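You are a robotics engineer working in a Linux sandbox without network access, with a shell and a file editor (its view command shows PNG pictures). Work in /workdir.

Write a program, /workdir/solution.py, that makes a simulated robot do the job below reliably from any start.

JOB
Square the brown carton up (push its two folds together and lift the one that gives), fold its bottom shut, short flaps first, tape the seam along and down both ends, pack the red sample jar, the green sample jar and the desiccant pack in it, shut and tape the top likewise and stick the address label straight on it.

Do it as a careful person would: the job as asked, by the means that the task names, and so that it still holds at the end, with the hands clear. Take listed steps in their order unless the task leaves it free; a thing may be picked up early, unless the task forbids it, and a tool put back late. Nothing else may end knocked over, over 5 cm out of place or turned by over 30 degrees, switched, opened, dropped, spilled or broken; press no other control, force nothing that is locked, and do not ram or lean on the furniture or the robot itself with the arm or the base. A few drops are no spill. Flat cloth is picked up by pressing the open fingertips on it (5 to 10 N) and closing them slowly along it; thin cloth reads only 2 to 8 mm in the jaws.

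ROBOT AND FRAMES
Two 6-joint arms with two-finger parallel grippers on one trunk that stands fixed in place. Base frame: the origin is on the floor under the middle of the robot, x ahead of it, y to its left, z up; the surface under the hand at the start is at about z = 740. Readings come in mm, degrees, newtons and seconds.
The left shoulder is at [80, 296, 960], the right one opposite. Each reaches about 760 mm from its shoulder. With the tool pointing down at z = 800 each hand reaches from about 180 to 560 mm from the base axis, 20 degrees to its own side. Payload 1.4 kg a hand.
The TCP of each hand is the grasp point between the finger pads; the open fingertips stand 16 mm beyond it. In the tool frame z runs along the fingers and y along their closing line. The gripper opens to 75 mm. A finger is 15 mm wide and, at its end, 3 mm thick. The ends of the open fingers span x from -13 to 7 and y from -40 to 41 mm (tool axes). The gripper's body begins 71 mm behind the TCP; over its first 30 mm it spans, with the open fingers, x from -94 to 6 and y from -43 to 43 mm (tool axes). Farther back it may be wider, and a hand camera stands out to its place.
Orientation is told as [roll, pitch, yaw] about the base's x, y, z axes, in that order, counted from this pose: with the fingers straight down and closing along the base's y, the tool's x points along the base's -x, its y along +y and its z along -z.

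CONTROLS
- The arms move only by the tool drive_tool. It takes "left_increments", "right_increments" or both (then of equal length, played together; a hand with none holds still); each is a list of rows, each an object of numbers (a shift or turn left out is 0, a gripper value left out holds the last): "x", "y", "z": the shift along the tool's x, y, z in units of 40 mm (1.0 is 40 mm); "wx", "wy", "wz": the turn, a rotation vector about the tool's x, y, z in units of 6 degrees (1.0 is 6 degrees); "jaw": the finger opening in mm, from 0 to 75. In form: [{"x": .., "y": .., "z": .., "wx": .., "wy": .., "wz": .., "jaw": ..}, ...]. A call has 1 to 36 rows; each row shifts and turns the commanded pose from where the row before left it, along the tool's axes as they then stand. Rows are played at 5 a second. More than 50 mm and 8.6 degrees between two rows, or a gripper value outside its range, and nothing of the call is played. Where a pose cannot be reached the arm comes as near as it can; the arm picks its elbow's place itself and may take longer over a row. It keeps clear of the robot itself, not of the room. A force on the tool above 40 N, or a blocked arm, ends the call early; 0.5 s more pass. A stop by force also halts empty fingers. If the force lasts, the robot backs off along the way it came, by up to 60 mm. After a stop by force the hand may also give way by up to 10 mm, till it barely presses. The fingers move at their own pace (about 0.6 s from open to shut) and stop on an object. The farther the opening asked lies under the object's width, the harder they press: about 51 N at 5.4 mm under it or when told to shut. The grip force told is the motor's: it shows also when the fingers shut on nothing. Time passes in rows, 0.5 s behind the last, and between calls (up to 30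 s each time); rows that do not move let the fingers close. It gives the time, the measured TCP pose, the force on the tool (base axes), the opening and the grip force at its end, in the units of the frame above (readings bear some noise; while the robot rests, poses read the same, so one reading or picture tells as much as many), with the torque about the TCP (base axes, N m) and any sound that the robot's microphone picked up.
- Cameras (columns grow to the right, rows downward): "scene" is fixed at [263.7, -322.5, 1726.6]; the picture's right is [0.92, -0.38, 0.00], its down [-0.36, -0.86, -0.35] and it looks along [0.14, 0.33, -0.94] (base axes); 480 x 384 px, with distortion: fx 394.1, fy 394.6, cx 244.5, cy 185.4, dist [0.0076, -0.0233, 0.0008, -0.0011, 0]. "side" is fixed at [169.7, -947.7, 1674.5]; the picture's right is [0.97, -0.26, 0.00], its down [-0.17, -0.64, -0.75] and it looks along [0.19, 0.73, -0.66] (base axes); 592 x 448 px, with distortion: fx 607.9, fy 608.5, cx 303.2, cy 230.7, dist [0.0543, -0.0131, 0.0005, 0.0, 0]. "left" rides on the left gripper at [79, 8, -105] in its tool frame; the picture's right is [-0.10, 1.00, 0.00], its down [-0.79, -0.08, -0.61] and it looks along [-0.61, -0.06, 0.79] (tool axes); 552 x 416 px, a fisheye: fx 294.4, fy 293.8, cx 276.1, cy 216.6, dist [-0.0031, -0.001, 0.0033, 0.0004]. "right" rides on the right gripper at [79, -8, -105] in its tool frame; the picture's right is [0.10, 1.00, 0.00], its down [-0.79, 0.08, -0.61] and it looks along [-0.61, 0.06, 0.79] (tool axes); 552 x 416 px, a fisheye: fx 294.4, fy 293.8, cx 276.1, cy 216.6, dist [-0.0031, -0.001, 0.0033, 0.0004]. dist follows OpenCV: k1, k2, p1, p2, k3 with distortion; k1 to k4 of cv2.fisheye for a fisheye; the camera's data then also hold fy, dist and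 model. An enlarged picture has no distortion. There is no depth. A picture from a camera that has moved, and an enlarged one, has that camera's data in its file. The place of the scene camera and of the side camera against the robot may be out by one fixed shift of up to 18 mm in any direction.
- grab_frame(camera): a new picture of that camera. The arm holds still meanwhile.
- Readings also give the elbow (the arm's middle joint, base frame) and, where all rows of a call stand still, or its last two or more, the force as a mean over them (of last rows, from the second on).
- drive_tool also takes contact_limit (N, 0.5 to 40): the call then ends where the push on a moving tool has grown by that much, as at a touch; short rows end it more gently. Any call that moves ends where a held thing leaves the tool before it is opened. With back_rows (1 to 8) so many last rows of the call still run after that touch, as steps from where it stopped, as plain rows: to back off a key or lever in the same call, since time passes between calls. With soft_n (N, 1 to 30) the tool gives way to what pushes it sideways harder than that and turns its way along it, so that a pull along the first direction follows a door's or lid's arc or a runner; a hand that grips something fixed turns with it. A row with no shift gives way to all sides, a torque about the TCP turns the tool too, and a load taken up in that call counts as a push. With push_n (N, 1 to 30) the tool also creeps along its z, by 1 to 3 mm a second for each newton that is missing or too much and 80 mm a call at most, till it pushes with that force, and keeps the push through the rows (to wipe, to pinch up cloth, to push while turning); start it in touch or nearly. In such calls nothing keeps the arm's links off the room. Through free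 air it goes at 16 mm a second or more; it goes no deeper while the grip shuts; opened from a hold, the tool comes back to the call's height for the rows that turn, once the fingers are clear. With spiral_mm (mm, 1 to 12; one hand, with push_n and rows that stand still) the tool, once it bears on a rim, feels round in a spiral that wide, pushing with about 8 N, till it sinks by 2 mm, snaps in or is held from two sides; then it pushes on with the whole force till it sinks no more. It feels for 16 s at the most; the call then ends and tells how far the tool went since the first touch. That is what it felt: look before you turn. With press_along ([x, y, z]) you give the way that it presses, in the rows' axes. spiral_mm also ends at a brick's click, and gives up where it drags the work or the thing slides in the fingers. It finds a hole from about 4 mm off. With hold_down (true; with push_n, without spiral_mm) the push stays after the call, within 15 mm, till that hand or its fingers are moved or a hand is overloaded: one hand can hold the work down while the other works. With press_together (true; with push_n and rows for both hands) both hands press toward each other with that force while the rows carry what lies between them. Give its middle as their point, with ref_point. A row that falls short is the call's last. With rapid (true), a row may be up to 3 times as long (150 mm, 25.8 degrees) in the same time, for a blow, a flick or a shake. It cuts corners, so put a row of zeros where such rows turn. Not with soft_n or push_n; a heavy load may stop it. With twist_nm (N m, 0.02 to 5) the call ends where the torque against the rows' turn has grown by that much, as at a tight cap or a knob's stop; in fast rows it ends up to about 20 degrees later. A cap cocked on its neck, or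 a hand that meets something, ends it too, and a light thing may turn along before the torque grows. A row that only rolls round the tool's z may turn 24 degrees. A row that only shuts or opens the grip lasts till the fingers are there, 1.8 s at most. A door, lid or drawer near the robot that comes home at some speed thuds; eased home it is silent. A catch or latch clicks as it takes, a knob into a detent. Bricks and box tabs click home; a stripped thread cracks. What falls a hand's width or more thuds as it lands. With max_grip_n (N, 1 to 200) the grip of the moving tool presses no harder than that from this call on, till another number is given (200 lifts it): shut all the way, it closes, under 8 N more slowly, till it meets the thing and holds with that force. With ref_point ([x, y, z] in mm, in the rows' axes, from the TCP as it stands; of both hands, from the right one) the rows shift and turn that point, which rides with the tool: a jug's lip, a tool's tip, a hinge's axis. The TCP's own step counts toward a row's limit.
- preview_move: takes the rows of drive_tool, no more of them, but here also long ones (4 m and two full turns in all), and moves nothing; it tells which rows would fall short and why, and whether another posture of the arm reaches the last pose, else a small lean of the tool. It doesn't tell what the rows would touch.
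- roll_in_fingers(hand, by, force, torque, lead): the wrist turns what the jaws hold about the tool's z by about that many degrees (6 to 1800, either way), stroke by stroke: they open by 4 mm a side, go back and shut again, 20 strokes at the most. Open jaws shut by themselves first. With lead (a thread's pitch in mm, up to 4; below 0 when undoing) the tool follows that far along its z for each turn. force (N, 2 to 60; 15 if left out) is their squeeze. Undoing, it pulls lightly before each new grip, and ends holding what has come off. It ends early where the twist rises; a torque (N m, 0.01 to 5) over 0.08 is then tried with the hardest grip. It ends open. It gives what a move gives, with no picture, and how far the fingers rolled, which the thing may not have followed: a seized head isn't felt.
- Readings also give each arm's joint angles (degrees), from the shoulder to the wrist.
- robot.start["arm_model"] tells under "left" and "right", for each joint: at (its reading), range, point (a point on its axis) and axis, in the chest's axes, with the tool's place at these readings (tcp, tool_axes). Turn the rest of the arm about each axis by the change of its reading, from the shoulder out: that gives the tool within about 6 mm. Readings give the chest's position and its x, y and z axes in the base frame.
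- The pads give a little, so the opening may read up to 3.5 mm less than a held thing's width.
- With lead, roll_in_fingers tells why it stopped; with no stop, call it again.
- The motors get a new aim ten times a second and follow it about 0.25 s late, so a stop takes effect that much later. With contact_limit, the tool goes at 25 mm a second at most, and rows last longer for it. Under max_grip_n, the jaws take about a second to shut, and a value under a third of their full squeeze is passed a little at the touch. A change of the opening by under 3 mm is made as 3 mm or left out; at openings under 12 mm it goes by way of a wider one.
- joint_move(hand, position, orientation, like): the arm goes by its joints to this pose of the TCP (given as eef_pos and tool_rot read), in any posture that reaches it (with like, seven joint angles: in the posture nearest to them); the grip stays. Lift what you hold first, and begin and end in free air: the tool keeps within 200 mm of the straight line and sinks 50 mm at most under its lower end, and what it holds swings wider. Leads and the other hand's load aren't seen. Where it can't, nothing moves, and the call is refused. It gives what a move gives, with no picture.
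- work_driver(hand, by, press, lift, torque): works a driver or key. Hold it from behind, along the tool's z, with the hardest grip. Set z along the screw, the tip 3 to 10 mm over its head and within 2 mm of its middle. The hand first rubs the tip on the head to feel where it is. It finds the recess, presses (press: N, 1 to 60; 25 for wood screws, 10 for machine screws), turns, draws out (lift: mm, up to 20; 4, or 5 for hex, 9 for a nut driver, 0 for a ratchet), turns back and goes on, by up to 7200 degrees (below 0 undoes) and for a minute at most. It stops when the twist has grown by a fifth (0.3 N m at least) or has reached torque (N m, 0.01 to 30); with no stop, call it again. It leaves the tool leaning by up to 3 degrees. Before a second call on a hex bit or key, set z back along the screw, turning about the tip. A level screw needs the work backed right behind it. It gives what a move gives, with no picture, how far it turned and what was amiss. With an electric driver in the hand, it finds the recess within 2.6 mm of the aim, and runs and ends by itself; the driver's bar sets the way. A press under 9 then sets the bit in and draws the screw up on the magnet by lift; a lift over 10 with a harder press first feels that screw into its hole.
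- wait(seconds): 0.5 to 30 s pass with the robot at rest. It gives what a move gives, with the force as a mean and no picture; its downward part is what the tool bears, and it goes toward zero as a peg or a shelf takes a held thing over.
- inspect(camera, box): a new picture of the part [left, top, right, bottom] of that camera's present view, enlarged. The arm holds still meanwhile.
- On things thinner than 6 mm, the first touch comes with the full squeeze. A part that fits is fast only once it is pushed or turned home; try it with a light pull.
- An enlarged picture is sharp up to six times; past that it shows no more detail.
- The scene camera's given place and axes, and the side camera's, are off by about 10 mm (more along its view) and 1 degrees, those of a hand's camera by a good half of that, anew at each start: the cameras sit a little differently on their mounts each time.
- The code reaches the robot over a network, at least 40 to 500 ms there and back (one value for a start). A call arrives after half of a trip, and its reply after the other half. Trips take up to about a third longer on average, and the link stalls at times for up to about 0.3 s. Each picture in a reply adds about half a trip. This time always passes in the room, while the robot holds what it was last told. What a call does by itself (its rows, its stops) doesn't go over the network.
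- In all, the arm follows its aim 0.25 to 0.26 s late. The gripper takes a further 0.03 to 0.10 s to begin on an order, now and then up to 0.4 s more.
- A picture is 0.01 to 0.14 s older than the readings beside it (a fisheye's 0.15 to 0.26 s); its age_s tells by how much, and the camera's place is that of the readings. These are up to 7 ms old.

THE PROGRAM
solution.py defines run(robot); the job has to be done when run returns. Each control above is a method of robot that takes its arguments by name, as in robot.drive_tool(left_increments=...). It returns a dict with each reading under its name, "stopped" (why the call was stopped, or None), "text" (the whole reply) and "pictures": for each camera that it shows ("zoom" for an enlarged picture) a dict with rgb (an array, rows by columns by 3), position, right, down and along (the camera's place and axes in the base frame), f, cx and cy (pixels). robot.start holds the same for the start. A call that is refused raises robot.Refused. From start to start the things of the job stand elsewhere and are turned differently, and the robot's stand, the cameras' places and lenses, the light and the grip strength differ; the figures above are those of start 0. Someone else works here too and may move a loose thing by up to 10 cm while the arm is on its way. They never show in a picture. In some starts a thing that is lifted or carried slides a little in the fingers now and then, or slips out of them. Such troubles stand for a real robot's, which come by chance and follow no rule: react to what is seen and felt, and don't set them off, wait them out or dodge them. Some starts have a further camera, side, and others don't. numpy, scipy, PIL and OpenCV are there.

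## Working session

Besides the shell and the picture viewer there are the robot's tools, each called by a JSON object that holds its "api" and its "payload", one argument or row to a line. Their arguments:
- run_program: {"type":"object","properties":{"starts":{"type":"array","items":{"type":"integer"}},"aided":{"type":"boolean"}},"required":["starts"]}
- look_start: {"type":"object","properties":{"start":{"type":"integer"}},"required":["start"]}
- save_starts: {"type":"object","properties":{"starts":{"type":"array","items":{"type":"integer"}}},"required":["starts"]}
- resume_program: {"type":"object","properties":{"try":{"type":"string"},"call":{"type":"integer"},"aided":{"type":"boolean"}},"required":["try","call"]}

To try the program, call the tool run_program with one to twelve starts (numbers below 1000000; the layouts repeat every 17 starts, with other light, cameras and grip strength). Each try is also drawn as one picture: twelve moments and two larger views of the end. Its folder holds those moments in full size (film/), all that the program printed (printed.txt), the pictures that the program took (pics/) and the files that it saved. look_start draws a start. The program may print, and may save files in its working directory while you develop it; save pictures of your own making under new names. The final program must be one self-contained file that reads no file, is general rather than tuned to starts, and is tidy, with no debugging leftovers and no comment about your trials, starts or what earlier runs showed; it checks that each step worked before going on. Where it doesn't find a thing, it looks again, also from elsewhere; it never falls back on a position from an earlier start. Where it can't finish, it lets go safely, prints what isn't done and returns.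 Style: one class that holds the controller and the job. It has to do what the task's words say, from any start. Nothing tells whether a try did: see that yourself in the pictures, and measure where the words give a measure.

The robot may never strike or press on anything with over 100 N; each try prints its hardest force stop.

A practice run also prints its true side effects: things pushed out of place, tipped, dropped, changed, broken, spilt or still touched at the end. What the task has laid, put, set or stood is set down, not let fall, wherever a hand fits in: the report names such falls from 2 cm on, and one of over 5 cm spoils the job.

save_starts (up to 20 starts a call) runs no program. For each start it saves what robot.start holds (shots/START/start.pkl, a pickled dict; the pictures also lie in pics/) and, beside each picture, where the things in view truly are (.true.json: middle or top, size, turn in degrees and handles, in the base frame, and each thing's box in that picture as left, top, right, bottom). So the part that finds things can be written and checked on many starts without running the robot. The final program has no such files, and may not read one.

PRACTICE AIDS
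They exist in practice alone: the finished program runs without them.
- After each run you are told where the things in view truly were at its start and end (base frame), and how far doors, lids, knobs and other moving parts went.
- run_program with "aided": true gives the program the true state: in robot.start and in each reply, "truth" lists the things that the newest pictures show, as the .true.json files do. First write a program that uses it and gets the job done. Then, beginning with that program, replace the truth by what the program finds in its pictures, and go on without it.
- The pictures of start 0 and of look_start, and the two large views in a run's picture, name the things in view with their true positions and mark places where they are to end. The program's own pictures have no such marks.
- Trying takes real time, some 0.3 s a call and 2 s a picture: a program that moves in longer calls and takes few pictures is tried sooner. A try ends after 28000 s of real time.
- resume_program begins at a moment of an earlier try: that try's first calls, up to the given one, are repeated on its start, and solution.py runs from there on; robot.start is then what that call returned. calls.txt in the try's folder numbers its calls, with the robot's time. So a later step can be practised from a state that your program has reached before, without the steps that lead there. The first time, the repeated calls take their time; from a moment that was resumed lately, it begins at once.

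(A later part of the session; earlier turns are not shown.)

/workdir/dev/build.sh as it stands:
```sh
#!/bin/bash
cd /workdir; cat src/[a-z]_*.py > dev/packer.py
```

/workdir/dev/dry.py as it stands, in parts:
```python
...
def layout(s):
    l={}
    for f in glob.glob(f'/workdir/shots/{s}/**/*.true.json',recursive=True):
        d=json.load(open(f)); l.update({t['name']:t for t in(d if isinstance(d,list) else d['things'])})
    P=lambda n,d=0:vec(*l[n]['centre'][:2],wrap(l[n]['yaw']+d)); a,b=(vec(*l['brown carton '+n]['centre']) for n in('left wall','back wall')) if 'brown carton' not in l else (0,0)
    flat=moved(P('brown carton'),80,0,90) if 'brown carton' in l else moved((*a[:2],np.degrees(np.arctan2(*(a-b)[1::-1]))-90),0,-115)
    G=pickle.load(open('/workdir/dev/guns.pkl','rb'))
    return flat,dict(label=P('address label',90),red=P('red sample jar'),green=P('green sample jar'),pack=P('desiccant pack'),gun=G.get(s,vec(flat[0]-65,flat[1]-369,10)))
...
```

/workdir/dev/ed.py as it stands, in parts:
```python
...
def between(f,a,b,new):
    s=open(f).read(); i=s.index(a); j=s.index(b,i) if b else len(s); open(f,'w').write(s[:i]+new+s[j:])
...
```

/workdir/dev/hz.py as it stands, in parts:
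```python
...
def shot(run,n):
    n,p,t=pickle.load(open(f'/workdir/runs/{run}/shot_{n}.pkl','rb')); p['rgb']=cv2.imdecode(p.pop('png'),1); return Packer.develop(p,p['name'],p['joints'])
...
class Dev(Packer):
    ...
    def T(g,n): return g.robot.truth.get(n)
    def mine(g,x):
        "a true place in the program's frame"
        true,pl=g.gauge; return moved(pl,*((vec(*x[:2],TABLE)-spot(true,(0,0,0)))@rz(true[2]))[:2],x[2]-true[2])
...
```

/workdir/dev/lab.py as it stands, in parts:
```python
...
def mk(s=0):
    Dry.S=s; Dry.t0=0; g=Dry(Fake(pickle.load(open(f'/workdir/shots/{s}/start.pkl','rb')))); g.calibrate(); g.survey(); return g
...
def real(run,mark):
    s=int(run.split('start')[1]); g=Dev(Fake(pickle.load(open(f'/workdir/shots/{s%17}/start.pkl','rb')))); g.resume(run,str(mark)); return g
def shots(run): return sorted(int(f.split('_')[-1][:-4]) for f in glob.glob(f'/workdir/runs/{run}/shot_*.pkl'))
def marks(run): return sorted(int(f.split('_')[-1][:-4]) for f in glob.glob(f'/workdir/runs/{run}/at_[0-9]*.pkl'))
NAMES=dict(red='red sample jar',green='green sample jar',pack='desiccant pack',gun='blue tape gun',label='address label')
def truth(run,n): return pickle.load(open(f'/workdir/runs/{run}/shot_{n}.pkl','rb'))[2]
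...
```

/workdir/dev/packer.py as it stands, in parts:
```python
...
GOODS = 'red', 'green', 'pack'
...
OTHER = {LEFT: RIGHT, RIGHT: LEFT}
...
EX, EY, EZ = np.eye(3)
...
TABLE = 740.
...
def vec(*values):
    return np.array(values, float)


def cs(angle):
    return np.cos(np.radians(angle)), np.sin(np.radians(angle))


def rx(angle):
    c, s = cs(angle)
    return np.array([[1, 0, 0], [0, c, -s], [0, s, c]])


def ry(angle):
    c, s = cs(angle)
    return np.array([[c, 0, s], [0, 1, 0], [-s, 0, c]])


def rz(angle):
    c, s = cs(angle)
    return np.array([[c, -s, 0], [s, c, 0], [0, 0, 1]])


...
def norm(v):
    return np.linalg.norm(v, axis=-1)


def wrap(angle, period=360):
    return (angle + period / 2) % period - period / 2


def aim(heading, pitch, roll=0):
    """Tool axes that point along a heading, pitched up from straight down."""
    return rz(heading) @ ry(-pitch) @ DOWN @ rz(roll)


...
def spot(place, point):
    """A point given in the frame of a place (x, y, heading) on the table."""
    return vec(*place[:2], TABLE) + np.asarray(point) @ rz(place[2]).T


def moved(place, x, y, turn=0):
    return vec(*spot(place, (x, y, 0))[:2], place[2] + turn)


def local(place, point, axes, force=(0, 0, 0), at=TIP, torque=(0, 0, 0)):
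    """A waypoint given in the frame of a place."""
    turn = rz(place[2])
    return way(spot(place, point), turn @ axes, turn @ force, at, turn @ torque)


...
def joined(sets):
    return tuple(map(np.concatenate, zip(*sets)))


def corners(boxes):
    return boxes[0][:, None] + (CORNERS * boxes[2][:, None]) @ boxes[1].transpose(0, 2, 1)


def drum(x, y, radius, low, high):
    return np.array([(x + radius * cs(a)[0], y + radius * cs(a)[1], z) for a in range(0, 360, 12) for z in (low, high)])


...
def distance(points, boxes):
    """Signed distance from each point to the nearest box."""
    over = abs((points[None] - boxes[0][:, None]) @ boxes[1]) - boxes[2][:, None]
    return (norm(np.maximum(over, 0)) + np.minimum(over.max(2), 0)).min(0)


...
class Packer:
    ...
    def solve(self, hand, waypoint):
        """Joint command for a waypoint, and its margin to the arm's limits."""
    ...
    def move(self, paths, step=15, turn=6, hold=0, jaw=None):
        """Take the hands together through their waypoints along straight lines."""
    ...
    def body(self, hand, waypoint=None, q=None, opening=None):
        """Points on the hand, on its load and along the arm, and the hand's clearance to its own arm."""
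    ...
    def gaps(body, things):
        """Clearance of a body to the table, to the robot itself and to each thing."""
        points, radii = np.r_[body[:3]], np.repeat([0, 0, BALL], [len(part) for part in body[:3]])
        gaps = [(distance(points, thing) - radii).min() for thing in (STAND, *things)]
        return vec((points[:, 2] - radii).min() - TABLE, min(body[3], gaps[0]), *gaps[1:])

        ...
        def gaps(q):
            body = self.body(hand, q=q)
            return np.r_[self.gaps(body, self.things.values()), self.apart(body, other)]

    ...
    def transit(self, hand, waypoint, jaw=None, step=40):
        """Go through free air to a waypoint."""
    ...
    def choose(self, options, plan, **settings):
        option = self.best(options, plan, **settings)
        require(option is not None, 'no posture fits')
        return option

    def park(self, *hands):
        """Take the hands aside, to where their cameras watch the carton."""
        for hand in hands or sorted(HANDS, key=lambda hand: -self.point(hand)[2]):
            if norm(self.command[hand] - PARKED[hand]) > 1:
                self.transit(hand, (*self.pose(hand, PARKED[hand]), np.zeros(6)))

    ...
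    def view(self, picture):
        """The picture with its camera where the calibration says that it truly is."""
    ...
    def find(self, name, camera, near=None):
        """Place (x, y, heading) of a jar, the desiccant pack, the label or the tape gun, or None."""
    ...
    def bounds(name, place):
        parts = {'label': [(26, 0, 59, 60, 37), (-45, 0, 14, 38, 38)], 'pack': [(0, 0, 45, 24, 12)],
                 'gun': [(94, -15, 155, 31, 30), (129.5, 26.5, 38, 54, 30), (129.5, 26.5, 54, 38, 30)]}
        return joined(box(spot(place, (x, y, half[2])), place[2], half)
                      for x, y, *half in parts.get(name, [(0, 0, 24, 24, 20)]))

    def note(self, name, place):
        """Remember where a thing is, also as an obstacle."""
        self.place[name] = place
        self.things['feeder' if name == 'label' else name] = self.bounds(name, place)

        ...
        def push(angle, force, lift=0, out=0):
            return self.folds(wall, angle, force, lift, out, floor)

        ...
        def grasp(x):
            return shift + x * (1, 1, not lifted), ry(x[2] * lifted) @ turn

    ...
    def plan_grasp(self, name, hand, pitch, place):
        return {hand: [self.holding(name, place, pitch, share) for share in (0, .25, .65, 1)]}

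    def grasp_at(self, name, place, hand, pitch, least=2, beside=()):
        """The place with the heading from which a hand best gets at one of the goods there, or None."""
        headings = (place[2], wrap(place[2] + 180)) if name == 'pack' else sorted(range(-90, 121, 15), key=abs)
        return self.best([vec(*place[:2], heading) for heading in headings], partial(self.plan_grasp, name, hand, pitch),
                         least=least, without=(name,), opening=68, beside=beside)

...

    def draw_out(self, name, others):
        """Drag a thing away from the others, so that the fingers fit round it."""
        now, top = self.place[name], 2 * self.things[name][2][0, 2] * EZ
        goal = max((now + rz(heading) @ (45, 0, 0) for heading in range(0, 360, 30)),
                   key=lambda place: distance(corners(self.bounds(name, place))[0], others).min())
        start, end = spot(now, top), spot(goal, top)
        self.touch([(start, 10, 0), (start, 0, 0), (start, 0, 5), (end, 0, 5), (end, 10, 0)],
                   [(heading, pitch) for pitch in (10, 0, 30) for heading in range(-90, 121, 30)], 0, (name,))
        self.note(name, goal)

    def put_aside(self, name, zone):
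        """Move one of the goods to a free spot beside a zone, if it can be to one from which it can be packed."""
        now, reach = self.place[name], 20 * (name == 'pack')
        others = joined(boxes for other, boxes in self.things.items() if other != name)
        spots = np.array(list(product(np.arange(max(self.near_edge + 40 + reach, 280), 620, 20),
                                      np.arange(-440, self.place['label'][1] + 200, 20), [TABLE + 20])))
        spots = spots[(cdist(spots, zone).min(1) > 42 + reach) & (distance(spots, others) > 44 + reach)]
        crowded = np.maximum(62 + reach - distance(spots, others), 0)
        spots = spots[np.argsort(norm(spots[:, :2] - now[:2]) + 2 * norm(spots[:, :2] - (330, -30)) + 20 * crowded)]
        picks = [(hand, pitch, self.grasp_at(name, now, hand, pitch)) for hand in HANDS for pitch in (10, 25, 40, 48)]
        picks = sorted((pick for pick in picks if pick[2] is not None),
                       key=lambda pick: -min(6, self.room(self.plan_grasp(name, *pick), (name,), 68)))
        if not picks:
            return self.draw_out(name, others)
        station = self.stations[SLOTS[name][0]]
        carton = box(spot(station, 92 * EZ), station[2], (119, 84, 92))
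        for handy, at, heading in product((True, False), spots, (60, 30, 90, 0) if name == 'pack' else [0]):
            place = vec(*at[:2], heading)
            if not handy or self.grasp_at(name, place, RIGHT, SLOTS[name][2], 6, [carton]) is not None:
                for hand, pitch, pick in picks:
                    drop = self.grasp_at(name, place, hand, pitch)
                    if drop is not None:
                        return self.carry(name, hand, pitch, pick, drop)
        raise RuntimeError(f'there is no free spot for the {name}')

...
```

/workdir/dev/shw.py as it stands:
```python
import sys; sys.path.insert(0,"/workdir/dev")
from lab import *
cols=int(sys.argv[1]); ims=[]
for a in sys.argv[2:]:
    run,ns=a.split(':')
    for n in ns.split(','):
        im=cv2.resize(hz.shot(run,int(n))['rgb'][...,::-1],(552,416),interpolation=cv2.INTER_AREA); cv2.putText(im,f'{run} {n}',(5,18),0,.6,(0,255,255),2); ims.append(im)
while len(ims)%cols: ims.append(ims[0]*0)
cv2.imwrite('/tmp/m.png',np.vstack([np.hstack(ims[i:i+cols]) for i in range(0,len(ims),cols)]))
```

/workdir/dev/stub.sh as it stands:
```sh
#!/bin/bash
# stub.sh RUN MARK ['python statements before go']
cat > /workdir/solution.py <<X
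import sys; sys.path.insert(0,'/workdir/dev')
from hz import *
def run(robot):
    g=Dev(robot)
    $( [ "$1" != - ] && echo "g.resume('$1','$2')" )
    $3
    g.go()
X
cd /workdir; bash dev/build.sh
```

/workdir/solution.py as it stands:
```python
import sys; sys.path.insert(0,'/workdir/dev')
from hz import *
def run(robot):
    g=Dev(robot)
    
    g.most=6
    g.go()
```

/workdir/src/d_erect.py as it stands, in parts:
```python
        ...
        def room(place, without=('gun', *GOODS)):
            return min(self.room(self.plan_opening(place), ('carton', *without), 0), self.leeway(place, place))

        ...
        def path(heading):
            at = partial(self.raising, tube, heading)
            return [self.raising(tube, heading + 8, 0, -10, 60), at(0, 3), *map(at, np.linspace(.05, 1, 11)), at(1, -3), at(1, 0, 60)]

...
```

View /tmp/m.png

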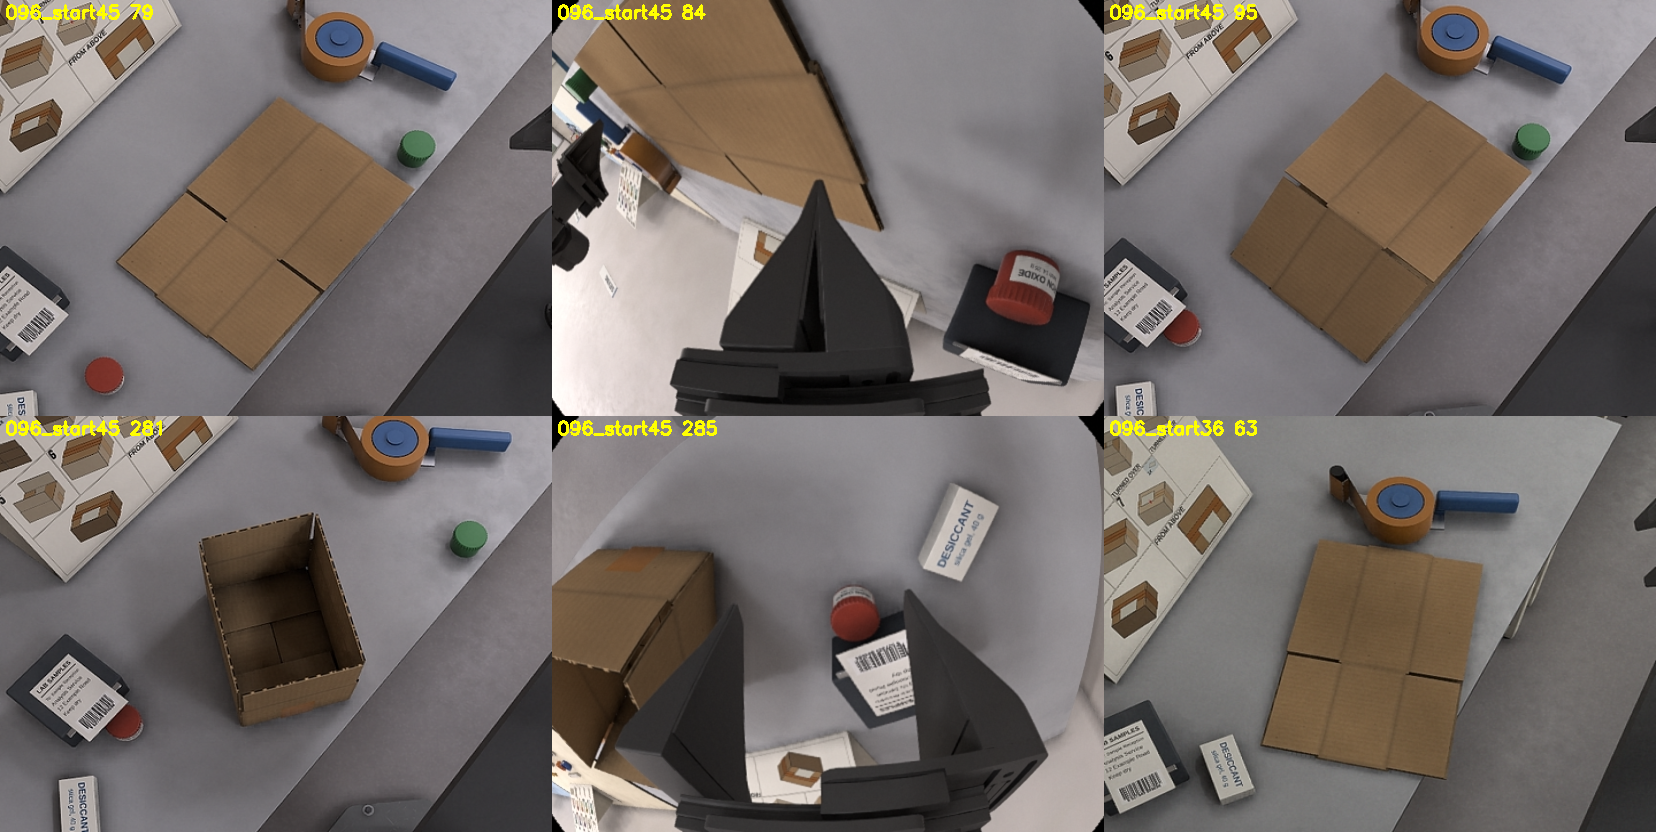

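```bash
cd /workdir && bash dev/build.sh && cat > /tmp/d.py <<'E'
import sys; sys.path.insert(0,"/workdir/dev")
from lab import *
for run,m,name in (('096_start36','trouble67','pack'),('096_start45','trouble285','red')):
    g=real(run,m); now=g.place[name]; print(run,now,g.place['label'],g.things['placard'][0]); R=[]
    names=[n for n in g.things if n!=name]
    for h in HANDS:
      for pitch in (10,25,40,48):
        for hd in ((now[2],wrap(now[2]+180)) if name=='pack' else range(-90,121,15)):
            p=g.plan_grasp(name,h,pitch,vec(*now[:2],hd)); G=np.array([g.gaps(g.body(h,w,opening=68),[g.things[n] for n in names]) for w in p[h]]).min(0)
            R.append((round(g.room(p,(name,),68)),h,pitch,round(hd),[round(g.solve(h,w)[1]) for w in p[h]],dict((n,round(x)) for n,x in zip(['table','self']+names,G) if x<25)))
    for r in sorted(R,key=lambda r:-r[0])[:7]: print('  ',*r)
E
python3 /tmp/d.py; python3 - <<'E'
import sys; sys.path.insert(0,"/workdir/dev")
from lab import *
for s in range(17):
    f,l=layout(s); print(s,f.round(),{k:v.round().astype(int).tolist() for k,v in l.items()})
E
```

```text
096_start36 [616.5  -6.7 141.6] [702.5  68.5 -31.2] [[ 876.9 -105.   851.8]]
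   -2 left 40 -38 [43, 42, 41, 38] {'table': 4, 'feeder': -4, 'green': 4}
   -5 left 48 -38 [56, 56, 55, 54] {'table': 5, 'feeder': -1, 'green': -10}
   -23 left 25 -38 [-14, -15, -19, -23] {'table': 3, 'feeder': -3, 'green': 24}
   -47 right 48 -38 [-42, -43, -45, -47] {'table': 5, 'green': -5, 'carton': 15}
   -57 right 40 -38 [-50, -51, -54, -57] {'table': 3, 'green': -10, 'carton': 14}
   -77 right 25 -38 [-69, -70, -74, -77] {'table': -1, 'green': 21, 'carton': 14}
   -86 left 10 -38 [-77, -78, -82, -86] {'table': -2, 'feeder': 3, 'red': 24}
096_start45 [564.5 126.    0. ] [614. 142.   0.] [[ 864.5 -105.   851.8]]
   -5 left 48 -15 [65, 68, 70, 71] {'table': 16, 'feeder': -11}
   -6 left 25 0 [52, 51, 49, 46] {'table': 15, 'feeder': -12}
   -6 left 48 0 [69, 72, 72, 72] {'table': 16, 'feeder': -12}
   -7 left 25 15 [49, 48, 45, 42] {'table': 15, 'feeder': -13}
   -7 left 40 -15 [73, 75, 75, 74] {'table': 15, 'feeder': -13}
   -7 left 40 0 [72, 74, 73, 71] {'table': 15, 'feeder': -14}
   -7 left 40 15 [65, 65, 65, 65] {'table': 15, 'feeder': -14}
0 [ 412. -150.    0.] {'label': [527, 190, 0], 'red': [300, 237, 121], 'green': [424, 189, -6], 'pack': [430, 304, -174], 'gun': [347, -519, 10]}
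1 [ 519. -199.    1.] {'label': [571, 132, 11], 'red': [323, -84, 158], 'green': [394, 214, -178], 'pack': [395, 102, -1], 'gun': [454, -568, 10]}
2 [ 523. -288.   17.] {'label': [703, 62, -33], 'red': [569, 140, 179], 'green': [451, 72, 68], 'pack': [564, 8, 129], 'gun': [508, -616, 25]}
3 [ 416. -207.  -41.] {'label': [514, 126, -22], 'red': [260, 90, 144], 'green': [371, 293, -78], 'pack': [374, 79, 29], 'gun': [329, -522, 0]}
4 [ 516. -171.   -4.] {'label': [614, 110, 14], 'red': [494, 137, -35], 'green': [410, 79, 158], 'pack': [395, 160, 4], 'gun': [451, -540, 10]}
5 [ 462. -200.    0.] {'label': [577, 140, 0], 'red': [456, 249, 157], 'green': [355, 51, -69], 'pack': [314, 248, 79], 'gun': [397, -569, 10]}
6 [ 543. -190.   24.] {'label': [574, 134, 2], 'red': [423, 61, 62], 'green': [309, 303, -32], 'pack': [393, 156, 158], 'gun': [478, -559, 10]}
7 [ 423. -255.    0.] {'label': [577, 40, 0], 'red': [315, -5, -73], 'green': [386, 106, -114], 'pack': [485, 42, 97], 'gun': [358, -624, 10]}
8 [ 398. -176.   17.] {'label': [598, 135, 28], 'red': [476, 290, -89], 'green': [345, 167, 54], 'pack': [444, 124, 101], 'gun': [333, -545, 10]}
9 [ 496. -279.   -5.] {'label': [582, 83, 16], 'red': [371, 117, 11], 'green': [448, 181, 72], 'pack': [428, -8, 50], 'gun': [431, -648, 10]}
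10 [ 347. -118.    2.] {'label': [459, 185, -7], 'red': [287, 152, -107], 'green': [457, 312, -74], 'pack': [322, 253, -69], 'gun': [378, -419, 2]}
11 [ 512. -200.    0.] {'label': [627, 140, 0], 'red': [366, 53, -166], 'green': [372, 137, -15], 'pack': [530, 259, 138], 'gun': [447, -569, 10]}
12 [ 542. -165.   83.] {'label': [569, 68, -19], 'red': [401, 271, -14], 'green': [405, 54, 136], 'pack': [381, 156, -98], 'gun': [384, -557, 15]}
13 [ 512. -300.    0.] {'label': [627, 40, 0], 'red': [628, -69, 99], 'green': [409, 80, -90], 'pack': [499, 64, -16], 'gun': [447, -669, 10]}
14 [ 491. -115.   -3.] {'label': [673, 240, -7], 'red': [450, 153, -171], 'green': [495, 326, -4], 'pack': [417, 257, -98], 'gun': [426, -484, 10]}
15 [ 460. -169.   34.] {'label': [538, 218, -1], 'red': [335, 162, -137], 'green': [440, 202, -28], 'pack': [476, 100, 27], 'gun': [395, -538, 10]}
16 [ 512. -250.    0.] {'label': [627, 90, 0], 'red': [367, 44, -23], 'green': [420, 181, -123], 'pack': [524, 170, 40], 'gun': [447, -619, 10]}
```

```bash
cd /workdir && python3 - <<'E'
import sys; sys.path.insert(0,'/workdir/dev'); from ed import *
between(F,"    def draw_out(self, name, others):","    def put_aside(self, name, zone):",'''    def push_out(self, name, others):
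        """Push a thing with the fingers' straight edge to where it is easier to grasp."""
        now = self.place[name]
        outline = corners(self.things[name])[0] if name == 'pack' else drum(*now[:2], 25, TABLE, TABLE + 40)
        outline, height = outline - spot(now, (0, 0, 0)), np.ptp(outline[:, 2])

        def worth(push):
            shifts = np.outer((.5, 1), rz(push[0]) @ (push[1], 0, 0))
            halfway, there = (distance(spot(now, (0, 0, 0)) + outline + shift, others).min() for shift in shifts)
            x, y = (now + shifts[1])[:2]
            return min(there, 45) + 5 * min(halfway, 0) - np.hypot(x - 380, y - 60) / 4 - 9 * max(self.near_edge + 50 - x, 0)

        def plan(option):
            (heading, length), hand, sway, lean = option
            axes, rear = ry(lean) @ rx(sway) @ aim(180, 0), (outline @ rz(heading))[:, 0].min()
            start = vec(rear - 14 + (height - 10) * np.tan(np.radians(min(lean, 0))),
                        (height - 10) / 2 * np.tan(np.radians(sway)), 10 + 15 * abs(cs(sway)[1]))
            end = start + (length + 10, 0, 0)
            points = start - 60 * axes[:, 2], start, (start + end) / 2, end, end - 14 * EX - 60 * axes[:, 2]
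            return {hand: [local((*now[:2], heading), point, axes) for point in points]}

        pushes = sorted(product(range(0, 360, 15), (45, 85)), key=worth, reverse=True)[:24]
        options = product(pushes, HANDS, (0, 35, -35, 60, -60), (0, 25, -25))
        (hand, path), = plan(self.choose(options, plan, good=2, least=-3, without=(name,), opening=22)).items()
        self.park(OTHER[hand])
        self.transit(hand, path[0], jaw=22)
        self.move({hand: path[1:]}, step=7)
        self.note(name, vec(*(path[3][0] - path[1][0])[:2] * .85, 0) + now)

''')
sub(F,"return self.draw_out(name, others)","return self.push_out(name, others)")
E
bash dev/build.sh; cat > /tmp/e.py <<'E'
import sys; sys.path.insert(0,"/workdir/dev")
from lab import *
import packer
def picks(g,name):
    return any(g.grasp_at(name,g.place[name],h,p) is not None for h in HANDS for p in (10,25,40,48))
def attempt(g,name):
    out=[]
    g.park=lambda *a:0; g.transit=lambda *a,**k:0; g.move=lambda *a,**k:0
    for k in range(4):
        if picks(g,name): return out,True
        t=time.time(); ch=g.choose
        def c(o,p,**s): r=ch(o,p,**s); out.append((r,round(g.room(p(r),(name,),22)),round(time.time()-t,1))); return r
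        g.choose=c
        try: g.push_out(name,joined(b for o,b in g.things.items() if o!=name))
        except RuntimeError as e: out.append('NONE'); return out,False
        finally: del g.choose
    return out,False
if sys.argv[1]=='real':
    for run,m,name in (('096_start36','trouble67','pack'),('096_start45','trouble285','red')):
        g=real(run,m); print(attempt(g,name),g.place[name])
else:
  R=np.random.default_rng(int(sys.argv[1])); tot=bad=need=0
  for s in range(int(sys.argv[1])%2,17,2):
    g=mk(s); base=dict(g.place)
    for k in range(15):
        name=GOODS[k%3]
        for n in GOODS: g.note(n,base[n])
        others=joined(b for o,b in g.things.items() if o!=name); d=rz(R.uniform(0,360))@EX; L=R.uniform(45,100); p=base[name]+(0,0,R.uniform(-15,15))
        for i in range(int(L/3)):
            q=p+3*d; P=corners(g.bounds(name,q))[0] if name=='pack' else drum(*q[:2],25,TABLE,TABLE+40); P=np.r_[P,(P[:,None]+P[None]).reshape(-1,3)/2]
            if distance(P,others).min()<0 or q[0]<g.near_edge+30: break
            p=q
        g.note(name,p); o,ok=attempt(g,name); tot+=1; need+=len(o)>0; bad+=not ok
        if o: print(s,name,p.round(),'ok' if ok else 'BAD',o,flush=True)
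  print(tot,need,bad)
E
python3 /tmp/e.py real; (python3 /tmp/e.py 0 > /tmp/e0.txt & python3 /tmp/e.py 1 > /tmp/e1.txt; wait); cat /tmp/e0.txt /tmp/e1.txt | cut -c1-220
```

```text
([(((150, 45), 'right', -35, 25), 9, 0.1)], True) [576.1  16.7 141.6]
(['NONE'], False) [564.5 126.    0. ]
0 green [442. 191.   6.] ok [(((270, 85), 'left', 35, 0), 2, 0.5)]
0 pack [ 418.  239. -180.] ok [(((255, 45), 'left', 0, 0), 5, 0.5)]
2 pack [568.  65. 116.] ok [(((150, 85), 'right', -60, 25), 3, 0.2), (((120, 85), 'left', 0, 25), 3, 0.0)]
2 pack [629. -14. 137.] ok [(((150, 85), 'right', -35, 25), 4, 0.1)]
2 pack [610. -13. 136.] ok [(((150, 85), 'right', -35, 25), 14, 0.1)]
4 pack [396. 133.  17.] BAD [(((285, 45), 'left', -35, -25), 5, 0.4), 'NONE']
4 pack [406. 132.  -2.] ok [(((270, 45), 'left', 0, -25), 4, 0.0)]
6 pack [446. 107. 153.] ok [(((240, 45), 'left', 35, 0), 4, 0.2)]
6 pack [463. 137. 165.] ok [(((240, 85), 'left', 35, 0), 5, 0.6)]
8 pack [394. 162. 103.] BAD [(((165, 45), 'left', 0, 25), 2, 0.9), 'NONE']
8 pack [487. 145. 112.] ok [(((285, 45), 'right', 35, 25), 13, 0.6), (((135, 45), 'left', -35, 25), 6, 0.0)]
10 pack [354. 199. -74.] BAD [(((270, 45), 'left', 0, 0), 6, 0.0), (((285, 85), 'right', 0, 25), 4, 0.0), (((270, 45), 'right', 35, 0), 2, 0.2), (((345, 45), 'right', 60, 0), 2, 1.6)]
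16 pack [477. 144.  54.] ok [(((270, 85), 'left', 0, 0), 2, 0.0)]
16 pack [517. 123.  36.] ok [(((210, 45), 'left', 35, 0), 3, 0.1)]
16 pack [544. 144.  37.] ok [(((210, 85), 'left', 35, 0), 4, 0.0)]
16 pack [557. 150.  30.] ok [(((210, 85), 'left', 35, 0), 4, 0.0)]
16 pack [561. 195.  35.] ok [(((225, 85), 'left', 0, 25), 8, 0.1)]
135 17 3
1 pack [408.  25.  12.] ok [(((150, 45), 'left', 35, 25), 3, 0.2)]
3 pack [406.  18.  34.] ok [(((150, 45), 'right', -60, 0), 2, 0.3)]
5 pack [400. 233.  88.] ok [(((255, 85), 'left', 0, 0), 2, 0.2)]
7 pack [494.  40.  91.] ok [(((105, 85), 'left', -35, 25), 2, 0.7)]
7 pack [485.  42. 111.] ok [(((105, 85), 'left', -35, 0), 5, 0.4), (((75, 45), 'left', 0, 0), 8, 0.0)]
7 pack [485.  42. 105.] ok [(((105, 85), 'left', -35, 0), 5, 0.3)]
13 red [648. -47.  94.] BAD ['NONE']
13 red [655. -46.  87.] BAD ['NONE']
15 pack [495. 123.  12.] ok [(((180, 85), 'right', -35, 25), 10, 0.3)]
15 pack [459.  83.  13.] ok [(((180, 85), 'left', 0, 25), 6, 0.0), (((195, 45), 'left', 0, 25), 13, 0.0)]
120 10 2
```

```bash
cd /workdir && cat > /tmp/f.py <<'E'
import sys; sys.path.insert(0,"/workdir/dev")
from lab import *
def dbg(g,name):
    def ch(options,plan,**s):
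        R=[]; names=[n for n in g.things if n!=name]
        for i,o in enumerate(options):
            P=plan(o); (h,p),=P.items()
            if min(g.solve(h,w)[1] for w in p)<-5: continue
            G=np.array([g.gaps(g.body(h,w,opening=22),[g.things[n] for n in names]) for w in p])
            R.append((round(g.room(P,(name,),22)),i//30,o,[round(g.solve(h,w)[1]) for w in p],dict((n,x.round()) for n,x in zip(['table','self']+names,G.T) if x.min()<6)))
        for r in sorted(R,key=lambda r:-r[0])[:6]: print('  ',*r)
        raise RuntimeError
    g.choose=ch
    with suppress(RuntimeError): g.push_out(name,joined(b for o,b in g.things.items() if o!=name))
g=real('096_start45','trouble285'); dbg(g,'red'); print(); g.note('red',vec(557,127,0)); dbg(g,'red')
g=mk(13); g.note('red',vec(648,-47,0)); print(); dbg(g,'red')
g=mk(8); g.note('pack',vec(394,162,103)+rz(165)@(42,0,0)); print(); dbg(g,'pack')
E
python3 /tmp/f.py
```

```text
   -6 9 ((270, 85), 'left', 35, 0) [15, 16, 10, 5, 5] {'feeder': array([  4., -12., -12.,  -9.,  13.]), 'carton': array([50., 64., 26., -1.,  4.])}
   -6 9 ((270, 85), 'left', 35, 25) [16, 21, 15, 9, 6] {'feeder': array([  4., -12., -12.,   3.,  35.]), 'carton': array([-1., 36., -1., -1.,  0.])}
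   -6 19 ((270, 45), 'left', 35, 0) [15, 16, 13, 10, 10] {'feeder': array([  4., -12., -12., -12.,   4.])}
   -6 19 ((270, 45), 'left', 35, 25) [16, 21, 18, 14, 11] {'feeder': array([  4., -12., -12., -12.,   4.]), 'carton': array([-1., 36., 14.,  4., -1.])}
   -6 19 ((270, 45), 'left', 35, -25) [12, 9, 6, 3, 6] {'table': array([49.,  5.,  5.,  5., 49.]), 'feeder': array([ 19.,  -9., -12., -12.,   4.]), 'pack': array([ 28., -11., -10.,  -6.,  25.])}
   -7 7 ((255, 85), 'left', 35, 25) [36, 38, 33, 27, 25] {'feeder': array([ -2., -14., -13.,   8.,  36.]), 'carton': array([17., 44., -0., -0., -1.])}

   -6 7 ((255, 85), 'left', 35, 0) [31, 31, 26, 20, 22] {'feeder': array([ -1., -13., -13.,  -6.,  22.]), 'carton': array([79., 77., 30., -1.,  7.])}
   -6 10 ((270, 85), 'left', 0, 0) [16, 16, 11, 6, 3] {'feeder': array([ -6., -12., -12., -12.,   5.])}
   -6 21 ((270, 45), 'left', 0, 0) [16, 16, 13, 10, 11] {'feeder': array([ -6., -12., -12., -12.,  -6.])}
   -6 21 ((270, 45), 'left', 0, -25) [29, 26, 22, 19, 24] {'feeder': array([ 10.,  -6., -12., -12., -11.]), 'pack': array([39., -1.,  0.,  0., 50.])}
   -6 23 ((285, 45), 'left', 0, -25) [12, 9, 5, 2, 6] {'feeder': array([ 22.,  -2., -12., -13.,  -6.]), 'pack': array([39., -1.,  0.,  0., 51.])}
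   -7 5 ((240, 85), 'left', 35, 25) [52, 53, 48, 43, 42] {'feeder': array([ -0., -14., -13.,  15.,  45.]), 'carton': array([44., 50.,  3.,  1.,  8.])}

   -10 19 ((330, 45), 'right', 60, 25) [17, 23, 20, 18, 13] {'placard': array([ 58.,  33.,  11., -11.,  25.]), 'feeder': array([ 31., -20.,  -7.,   7.,  51.])}
   -11 11 ((300, 45), 'right', 35, 25) [35, 34, 29, 23, 31] {'feeder': array([ 17., -22.,  -4.,  16.,  51.])}
   -11 23 ((300, 85), 'right', 35, 25) [35, 34, 24, 11, 27] {'feeder': array([ 17., -22.,   9.,  39.,  85.])}
   -12 17 ((315, 45), 'right', 35, 0) [13, 14, 11, 9, 9] {'feeder': array([  5., -23., -11.,  -2.,  32.])}
   -12 17 ((315, 45), 'right', 35, -25) [7, 5, 3, 1, 3] {'table': array([49.,  5.,  5.,  5., 49.]), 'feeder': array([ -1., -24., -20., -23.,   1.]), 'pack': array([40., -6.,  4., 23., 50.])}
   -12 17 ((315, 45), 'right', 60, 25) [35, 37, 36, 34, 32] {'feeder': array([ 22., -23.,  -4.,  16.,  51.])}

   -4 16 ((255, 45), 'left', 0, -25) [37, 50, 49, 44, 41] {'green': array([74., 44., 18., -8., 39.])}
   -4 16 ((255, 45), 'left', 35, -25) [25, 27, 23, 20, 18] {'table': array([49.,  5.,  5.,  5., 49.]), 'green': array([67., 43., 18., -8., 34.])}
   -4 21 ((240, 45), 'left', 35, -25) [43, 42, 37, 32, 34] {'table': array([49.,  5.,  5.,  5., 49.]), 'green': array([70., 47., 20., -8., 34.])}
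   -4 21 ((240, 45), 'left', 60, -25) [21, 25, 14, 4, 12] {'table': array([  9., -18., -18., -18.,   9.]), 'green': array([60., 45., 18., -8., 25.])}
   -5 5 ((270, 85), 'left', -35, 0) [-2, 12, 12, 10, -4] {'green': array([ 56.,  31., -10.,  -7.,  28.])}
   -5 13 ((270, 45), 'left', -35, -25) [-3, 11, 13, 14, -1] {'table': array([49.,  5.,  5.,  5., 49.]), 'red': array([24., 14., 11.,  2., 14.]), 'green': array([77., 39., 13., -9., 47.])}
```

```bash
cd /workdir && python3 - <<'E'
import sys; sys.path.insert(0,'/workdir/dev'); from ed import *
between(F,"    def push_out(self, name, others):","    def put_aside(self, name, zone):",'''    def push_out(self, name, others):
        """Push a thing with the fingers' straight edge to where it is easier to grasp; they may reach under the label."""
        now, (centres, frames, halves) = self.place[name], self.things['feeder']
        feeder = centres + np.outer((0, 34), EZ), frames, halves - np.outer((0, 34), EZ)
        outline = corners(self.things[name])[0] if name == 'pack' else drum(*now[:2], 25, TABLE, TABLE + 40)
        rise = np.ptp(outline[:, 2]) - 10

        def worth(push):
            shift = rz(push[0]) @ (push[1], 0, 0)
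            halfway, there = (distance(outline + shift * share, others).min() for share in (.5, 1))
            x, y, _ = now + shift
            return min(there, 45) + 5 * min(halfway, 0) - np.hypot(x - 380, y - 60) / 4 - 9 * max(self.near_edge + 50 - x, 0)

        def plan(option):
            (heading, length), hand, sway, lean = option
            axes, rear = ry(lean) @ rx(sway) @ aim(180, 0), ((outline - now) @ rz(heading))[:, 0].min()
            back, aside = rise * np.tan(np.radians((max(lean, 0), sway)))
            start = vec(rear - 14 - back, aside / 2, 10 + 15 * abs(cs(sway)[1]))
            end = start + (length + 10, 0, 0)
            points = start - 70 * axes[:, 2], start, (start + end) / 2, end, end - 14 * EX - 70 * axes[:, 2]
            return {hand: [local((*now[:2], heading), point, axes) for point in points]}

        pushes = sorted(product(range(0, 360, 15), (45, 85)), key=worth, reverse=True)[:26]
        option = self.choose(product(pushes, HANDS, (0, 35, -35, 55, -55), (0, 25, -25, 40)), plan, good=2, least=-5,
                             without=(name, 'feeder'), beside=[feeder], opening=22)
        (hand, path), = plan(option).items()
        self.park(OTHER[hand])
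        self.transit(hand, path[0], jaw=22)
        self.move({hand: path[1:]}, step=7)
        self.note(name, now + rz(option[0][0]) @ (option[0][1], 0, 0))

''')
E
bash dev/build.sh; sed -i 's/round(g.room(p(r),(name,),22))/round(g.room(p(r),s["without"],22,beside=s["beside"]))/' /tmp/e.py; python3 /tmp/e.py real; (python3 /tmp/e.py 0 > /tmp/e0.txt & python3 /tmp/e.py 1 > /tmp/e1.txt; wait); cat /tmp/e0.txt /tmp/e1.txt | grep -v " ok "| cut -c1-220
```

```text
([(((165, 85), 'right', -35, 40), 6, 0.1)], True) [534.4  15.3 141.6]
([(((90, 85), 'left', -35, 0), -2, 1.8)], True) [564.5 211.    0. ]
10 pack [354. 199. -74.] BAD [(((270, 45), 'left', 0, 0), 6, 0.0), (((270, 85), 'left', 0, 0), 3, 0.2), (((345, 45), 'right', 55, 0), 2, 0.2), (((180, 45), 'right', -55, 0), 2, 0.2)]
135 17 1
13 red [655. -46.  87.] BAD [(((150, 45), 'right', -35, 40), -4, 1.5), 'NONE']
120 10 1
```

```bash
cd /workdir && bash dev/stub.sh 096_start45 283 "g.most=2; g.loud=3; g.pr=330; g.until=lambda g,n:len(g.packed)>0" && cat > /tmp/g.py <<'E'
import sys; sys.path.insert(0,"/workdir/dev")
from lab import *
from collections import defaultdict
S=defaultdict(list); t0=time.time(); cnt=0
for run in sys.argv[1:]:
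    for m in marks(run):
        g=real(run,m); sh=shots(run)
        if not all(k in sh for k in (m-2,m-1,m)): continue
        C=[g.view(hz.shot(run,k)) for k in (m-2,m-1,m)]
        for name in (*GOODS,'gun'):
            if name not in g.things: continue
            t=g.robot.truth.get(NAMES[name]); T=g.mine((*t['centre'][:2],t['yaw'])) if t else None
            if name=='gun' and t: T=moved(T,-93.5,-18.2)
            for c in C:
                if (c['name']=='left' and name=='gun') : continue
                p=g.find(name,c,g.place[name]); cnt+=1
                e=None if p is None or T is None else norm((p-T)[:2])
                S[name,c['name']].append(e)
                if e and e>15: print(run,m,name,c['name'],p.round(),T.round(),g.place[name].round(),'truth age',m-t['n'])
for k,v in S.items(): e=[x for x in v if x is not None]; print(k,len(v),len(e),np.percentile(e,[50,90,100]) if e else '')
print((time.time()-t0)/cnt)
E
python3 /tmp/g.py 096_start40 096_start41 096_start45 093_start22 | cut -c1-160 | tail -50
```

```text
096_start40 349 pack scene [526. 266.  62.] [ 534.  281. -120.] [538. 280.  60.] truth age 0
096_start41 45 gun scene [ 419. -656.   18.] [ 406. -665.   11.] [ 408. -662.   12.] truth age 4
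096_start41 59 red right [367.  53.   0.] [357.  40. -68.] [362.  41.   0.] truth age 0
096_start41 59 gun scene [ 419. -656.   18.] [ 406. -665.   11.] [ 408. -662.   12.] truth age 18
096_start41 148 gun scene [ 418. -656.   13.] [ 406. -665.   11.] [ 408. -662.   12.] truth age 107
096_start41 160 gun scene [ 418. -656.   17.] [ 406. -665.   11.] [ 408. -662.   12.] truth age 119
096_start41 203 gun scene [ 422. -656.   14.] [ 406. -665.   11.] [ 408. -662.   12.] truth age 162
096_start41 330 pack scene [520. 185.  61.] [ 529.  198. -122.] [534. 200.  60.] truth age 0
096_start41 345 pack scene [520. 185.  61.] [ 529.  198. -122.] [534. 200.  60.] truth age 0
096_start41 361 pack scene [520. 185.  61.] [ 529.  198. -122.] [534. 200.  60.] truth age 0
096_start41 372 gun scene [ 434. -674.   30.] [ 422. -687.   24.] [ 426. -680.   24.] truth age 96
096_start41 526 gun scene [ 426. -674.   28.] [ 417. -687.   23.] [ 420. -684.   24.] truth age 17
096_start45 81 green left [ 352. -418.    0.] [ 356. -444.  -15.] [ 354. -440.    0.] truth age 0
096_start45 243 green left [ 400. -584.    0.] [ 356. -444.  -15.] [ 354. -440.    0.] truth age 0
096_start45 249 green left [ 399. -577.    0.] [ 356. -444.  -15.] [ 354. -440.    0.] truth age 0
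093_start22 94 green left [ 307. -459.    0.] [ 308. -441.  -69.] [ 310. -440.    0.] truth age 0
093_start22 116 green left [ 311. -425.    0.] [ 308. -441.  -69.] [ 310. -440.    0.] truth age 0
093_start22 175 green left [ 306. -459.    0.] [ 308. -441.  -69.] [ 310. -440.    0.] truth age 0
093_start22 175 pack scene [306. 232.  77.] [309. 250.  79.] [308. 247.  79.] truth age 0
093_start22 276 green left [ 387. -563.    0.] [ 308. -441.  -69.] [ 310. -440.    0.] truth age 0
093_start22 282 green left [ 384. -580.    0.] [ 308. -441.  -69.] [ 310. -440.    0.] truth age 0
093_start22 316 green left [ 307. -458.    0.] [ 308. -441.  -69.] [ 310. -440.    0.] truth age 0
093_start22 347 green left [ 306. -456.    0.] [ 308. -441.  -69.] [ 310. -440.    0.] truth age 0
('red', 'scene') 65 44 [2.3 2.9 4.3]
('red', 'left') 65 22 [ 5.4  8.2 13.5]
('red', 'right') 65 3 [ 9.9 15.2 16.5]
('green', 'scene') 70 55 [1.2 2.7 3.6]
('green', 'left') 70 43 [  7.8  24.3 158.4]
('green', 'right') 70 38 [2.1 3.1 3.6]
('pack', 'scene') 78 58 [ 4.5 13.  18.5]
('pack', 'left') 78 20 [7.7 8.2 9.2]
('pack', 'right') 78 4 [5.3 7.4 8.3]
('gun', 'scene') 109 74 [ 7.8 14.3 18.8]
('gun', 'right') 109 43 [ 8.1 10.5 12.2]
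0.3078710459772597
```

{"api": "resume_program", "payload": {
  "try": "096_start45",
  "call": 283,
  "aided": true
}}

```text
start 45: the program ran to its end; ended at 839 s after 61 calls; force stops 0; side effects: none; picture: runs/097_start45/film.png
truly, at the start (base frame, mm): brown carton middle [512.0, -120.0, 742.0], turned -90.0 degrees; red sample jar middle [366.0, 53.0, 760.0], turned -166.0 degrees; brown carton inside top [467.0, -120.0, 823.0], turned -90.0 degrees; green sample jar middle [372.0, 137.0, 760.0], turned -15.0 degrees; desiccant pack middle [530.0, 259.0, 752.0], turned 138.0 degrees; address label middle [627.0, 140.0, 815.0], turned -90.0 degrees; brown carton left bottom flap middle [425.0, -85.0, 748.0], turned to 0.0 degrees (shut 90.0, open 0.0); brown carton front bottom flap middle [421.0, -120.0, 742.0], turned to 0.0 degrees (shut 90.0, open 0.0); label feeder middle [653.0, 140.0, 777.0], turned -90.0 degrees; brown carton back bottom flap middle [421.0, -280.0, 751.0], turned to 0.0 degrees (shut 90.0, open 0.0); brown carton left wall middle [512.0, -85.0, 748.0], turned to 2.0 degrees (shut 90.0, open 0.0); brown carton right bottom flap middle [424.0, -315.0, 745.0], turned to -0.0 degrees (shut 90.0, open 0.0); brown carton back wall middle [512.0, -280.0, 751.0], turned to 178.0 degrees (shut 90.0, open 0.0); brown carton left top flap middle [599.0, -85.0, 748.0], turned to 0.0 degrees (shut 90.0, open 0.0); brown carton right wall middle [512.0, -315.0, 745.0], turned to 2.0 degrees (shut 90.0, open 0.0); brown carton front top flap middle [603.0, -120.0, 742.0], turned to 0.0 degrees (shut 90.0, open 0.0)
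truly, at the end (base frame, mm): brown carton middle [437.0, -186.0, 792.0], turned 144.0 degrees; red sample jar middle [541.0, -161.0, 767.0], turned -89.0 degrees; brown carton inside top [486.0, -120.0, 748.0], turned 144.0 degrees; green sample jar middle [364.0, -444.0, 760.0], turned -15.0 degrees; desiccant pack middle [522.0, 266.0, 752.0], turned 135.0 degrees; address label middle [621.0, 161.0, 815.0], turned -112.0 degrees; brown carton front top flap middle [438.0, -185.0, 884.0], turned to 1.5 degrees (shut 90.0, open 0.0); brown carton right top flap middle [390.0, -50.0, 880.0], turned to 0.9 degrees (shut 90.0, open 0.0); label feeder middle [652.0, 141.0, 777.0], turned -91.0 degrees; brown carton back top flap middle [530.0, -51.0, 884.0], turned to 0.4 degrees (shut 90.0, open 0.0); brown carton right wall middle [389.0, -49.0, 792.0], turned to 87.9 degrees (shut 90.0, open 0.0)
truly, parts that move: brown carton left bottom flap turns from 90 (shut) to 0 (open) degrees: 0 at the start, 0 to 138.7 on the way, 89.8 at the end; brown carton front bottom flap turns from 90 (shut) to 0 (open) degrees: 0 at the start, -3.4 to 90.3 on the way, 90.1 at the end; brown carton back bottom flap turns from 90 (shut) to 0 (open) degrees: 0 at the start, -2.2 to 90.3 on the way, 90.1 at the end; brown carton left wall turns from 90 (shut) to 0 (open) degrees: 2 at the start, 2 to 99.8 on the way, 87.9 at the end; brown carton right bottom flap turns from 90 (shut) to 0 (open) degrees: -0 at the start, -0 to 138 on the way, 89.8 at the end; brown carton back wall turns from 90 (shut) to 0 (open) degrees: 178 at the start, 80.2 to 178 on the way, 92.1 at the end; brown carton left top flap turns from 90 (shut) to 0 (open) degrees: 0 at the start, 0 to 0 on the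 way, 0 at the end; brown carton right wall turns from 90 (shut) to 0 (open) degrees: 2 at the start, 2 to 99.8 on the way, 87.9 at the end
```

```bash
cd /workdir && cut -c1-170 runs/097_start45/log.txt | head -30; python3 - <<'E'
import sys; sys.path.insert(0,"/workdir/dev")
from lab import *
print(shots('097_start45'))
E
```

```text
#286 seen [ 477 -116  -37   88    4    2    2    2] | rw=88 [ 474.6 -115.5  143.3] z=792 tilt=90?
#286 t=0 -> pack
#291 push_out:1688 bbf=90 fbf=90 lbf=90 rbf=90 rw=88 [ 473.7 -117.5  144.3] z=792 tilt=90
#291 push_out:1688 l tip=[537.5 167.6 811.1] e=[ 2.6 -0.  -4.9] er=[ 0.  -0.3 -0.3] F=[ 4.2 -1.  -2.1] w=22.4
#296 seen [ 476 -118  -36   88    3    2    3    2] | rw=88 [ 473.7 -117.5  144.3] z=792 tilt=90?
#296 t=743 -> pack
#302 carry:1633 bbf=90 fbf=90 lbf=90 rbf=90 rw=88 [ 473.7 -117.5  144.3] z=792 tilt=90?
#302 carry:1633 l tip=[569.2 200.6 767. ] e=[2.7 1.5 7. ] er=[ 0.1 -0.7  0.3] F=[-0.2 -0.1  1.6] w=70.0
#306 carry:1638 bbf=90 fbf=90 lbf=90 rbf=90 rw=88 [ 473.7 -117.5  144.3] z=792 tilt=90?
#306 carry:1638 l tip=[560.8 203.4 815.8] e=[ -5.5   4.1 -13.7] er=[0.8 1.5 0.6] F=[ 2.2  0.  -3.5] w=48.3
#310 set_down:1644 bbf=90 fbf=90 lbf=90 rbf=90 rw=88 [ 473.7 -117.5  144.3] z=792 tilt=90?
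#310 set_down:1644 l tip=[369.   33.1 771.6] e=[ 5.4 -4.2 11.2] er=[-1.4 -1.7  0.2] F=[-1.3  1.1  5.3] w=48.3
#314 set_down:1648 bbf=90 fbf=90 lbf=90 rbf=90 rw=88 [ 473.7 -117.5  144.3] z=792 tilt=90?
#314 set_down:1648 l tip=[361.5  41.5 823.3] e=[-1.8  3.9 -6.5] er=[0.6 0.3 0.1] F=[ 0.7 -0.1 -2.4] w=62.3
#319 seen [ 475 -118  -36   88    4    2    3    2] | rw=88 [ 473.7 -117.5  144.3] z=792 tilt=90?
#319 t=782 -> pack
#326 carry:1633 bbf=90 fbf=90 lbf=90 rbf=90 rw=88 [ 473.7 -117.5  144.3] z=792 tilt=90?
#326 carry:1633 r tip=[366.6  33.2 767. ] e=[-0.5  1.7  7.5] er=[ 0.2 -0.7  0.4] F=[-0.6  0.7  1.8] w=69.6
#330 carry:1638 bbf=90 fbf=90 lbf=90 rbf=90 rw=88 [ 473.7 -117.5  144.3] z=792 tilt=90
#330 carry:1638 r tip=[362.6  25.6 818.7] e=[ -4.4  -5.6 -10.8] er=[-1.6  0.4  0.3] F=[ 0.   0.2 -2.3] w=48.6
#335 set_down:1644 bbf=90 fbf=90 lbf=90 rbf=90 rw=88 [ 473.7 -117.5  144.3] z=792 tilt=90
#335 set_down:1644 r tip=[ 537.9 -162.2  770. ] e=[-3.   3.6  3.9] er=[0.5 0.4 0.5] F=[-1.5 -0.2  0.6] w=48.6
#339 set_down:1648 bbf=90 fbf=90 lbf=90 rw=88 [ 473.7 -117.5  144.3] z=792 tilt=90
#339 set_down:1648 r tip=[ 536.3 -164.8  942.8] e=[ -4.5   1.1 -11.2] er=[-0.4  1.3  0.3] F=[-1.1 -1.2 -1.3] w=62.6
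#344 seen [ 475 -118  -36   88    4    2    3    1] | rw=88 [ 473.7 -117.5  144.3] z=792 tilt=90?
#344 t=837 -> pack
halted
== end call 344 t=836.9
[284, 285, 286, 288, 294, 295, 296, 298, 300, 317, 318, 319, 321, 324, 342, 343, 344]
```

```bash
cd /workdir && python3 - <<'E'
import sys; sys.path.insert(0,"/workdir/dev")
from lab import *
run='097_start45'
for n in shots(run):
    T=truth(run,n); print(n,[(k,T[k]['centre'],T[k]['yaw'],T[k]['n']) for k in ('address label','red sample jar')])
E
python3 dev/shw.py 3 097_start45:288,294,298,300,317,321
```

```text
284 [('address label', [627.0, 140.0, 815.0], -90.0, 284), ('red sample jar', [568.0, 126.0, 760.0], -110.0, 284)]
285 [('address label', [627.0, 140.0, 815.0], -90.0, 285), ('red sample jar', [568.0, 126.0, 760.0], -110.0, 285)]
286 [('address label', [627.0, 140.0, 815.0], -90.0, 286), ('red sample jar', [568.0, 126.0, 760.0], -110.0, 286)]
288 [('address label', [627.0, 140.0, 815.0], -90.0, 288), ('red sample jar', [568.0, 126.0, 760.0], -110.0, 288)]
294 [('address label', [614.0, 168.0, 816.0], -126.0, 294), ('red sample jar', [569.0, 206.0, 760.0], -128.0, 294)]
295 [('address label', [614.0, 168.0, 816.0], -126.0, 295), ('red sample jar', [569.0, 206.0, 760.0], -128.0, 295)]
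296 [('address label', [614.0, 168.0, 816.0], -126.0, 296), ('red sample jar', [569.0, 206.0, 760.0], -128.0, 296)]
298 [('address label', [614.0, 168.0, 816.0], -126.0, 298), ('red sample jar', [569.0, 206.0, 760.0], -128.0, 298)]
300 [('address label', [614.0, 168.0, 816.0], -126.0, 300), ('red sample jar', [569.0, 206.0, 760.0], -128.0, 300)]
317 [('address label', [621.0, 161.0, 815.0], -112.0, 317), ('red sample jar', [370.0, 35.0, 760.0], -83.0, 317)]
318 [('address label', [621.0, 161.0, 815.0], -112.0, 318), ('red sample jar', [370.0, 35.0, 760.0], -83.0, 318)]
319 [('address label', [621.0, 161.0, 815.0], -112.0, 319), ('red sample jar', [370.0, 35.0, 760.0], -83.0, 319)]
321 [('address label', [621.0, 161.0, 815.0], -112.0, 321), ('red sample jar', [370.0, 35.0, 760.0], -83.0, 321)]
324 [('address label', [621.0, 161.0, 815.0], -112.0, 324), ('red sample jar', [370.0, 35.0, 760.0], -83.0, 324)]
342 [('address label', [621.0, 161.0, 815.0], -112.0, 342), ('red sample jar', [541.0, -161.0, 767.0], -89.0, 342)]
343 [('address label', [621.0, 161.0, 815.0], -112.0, 343), ('red sample jar', [541.0, -161.0, 767.0], -89.0, 343)]
344 [('address label', [621.0, 161.0, 815.0], -112.0, 344), ('red sample jar', [541.0, -161.0, 767.0], -89.0, 344)]
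```

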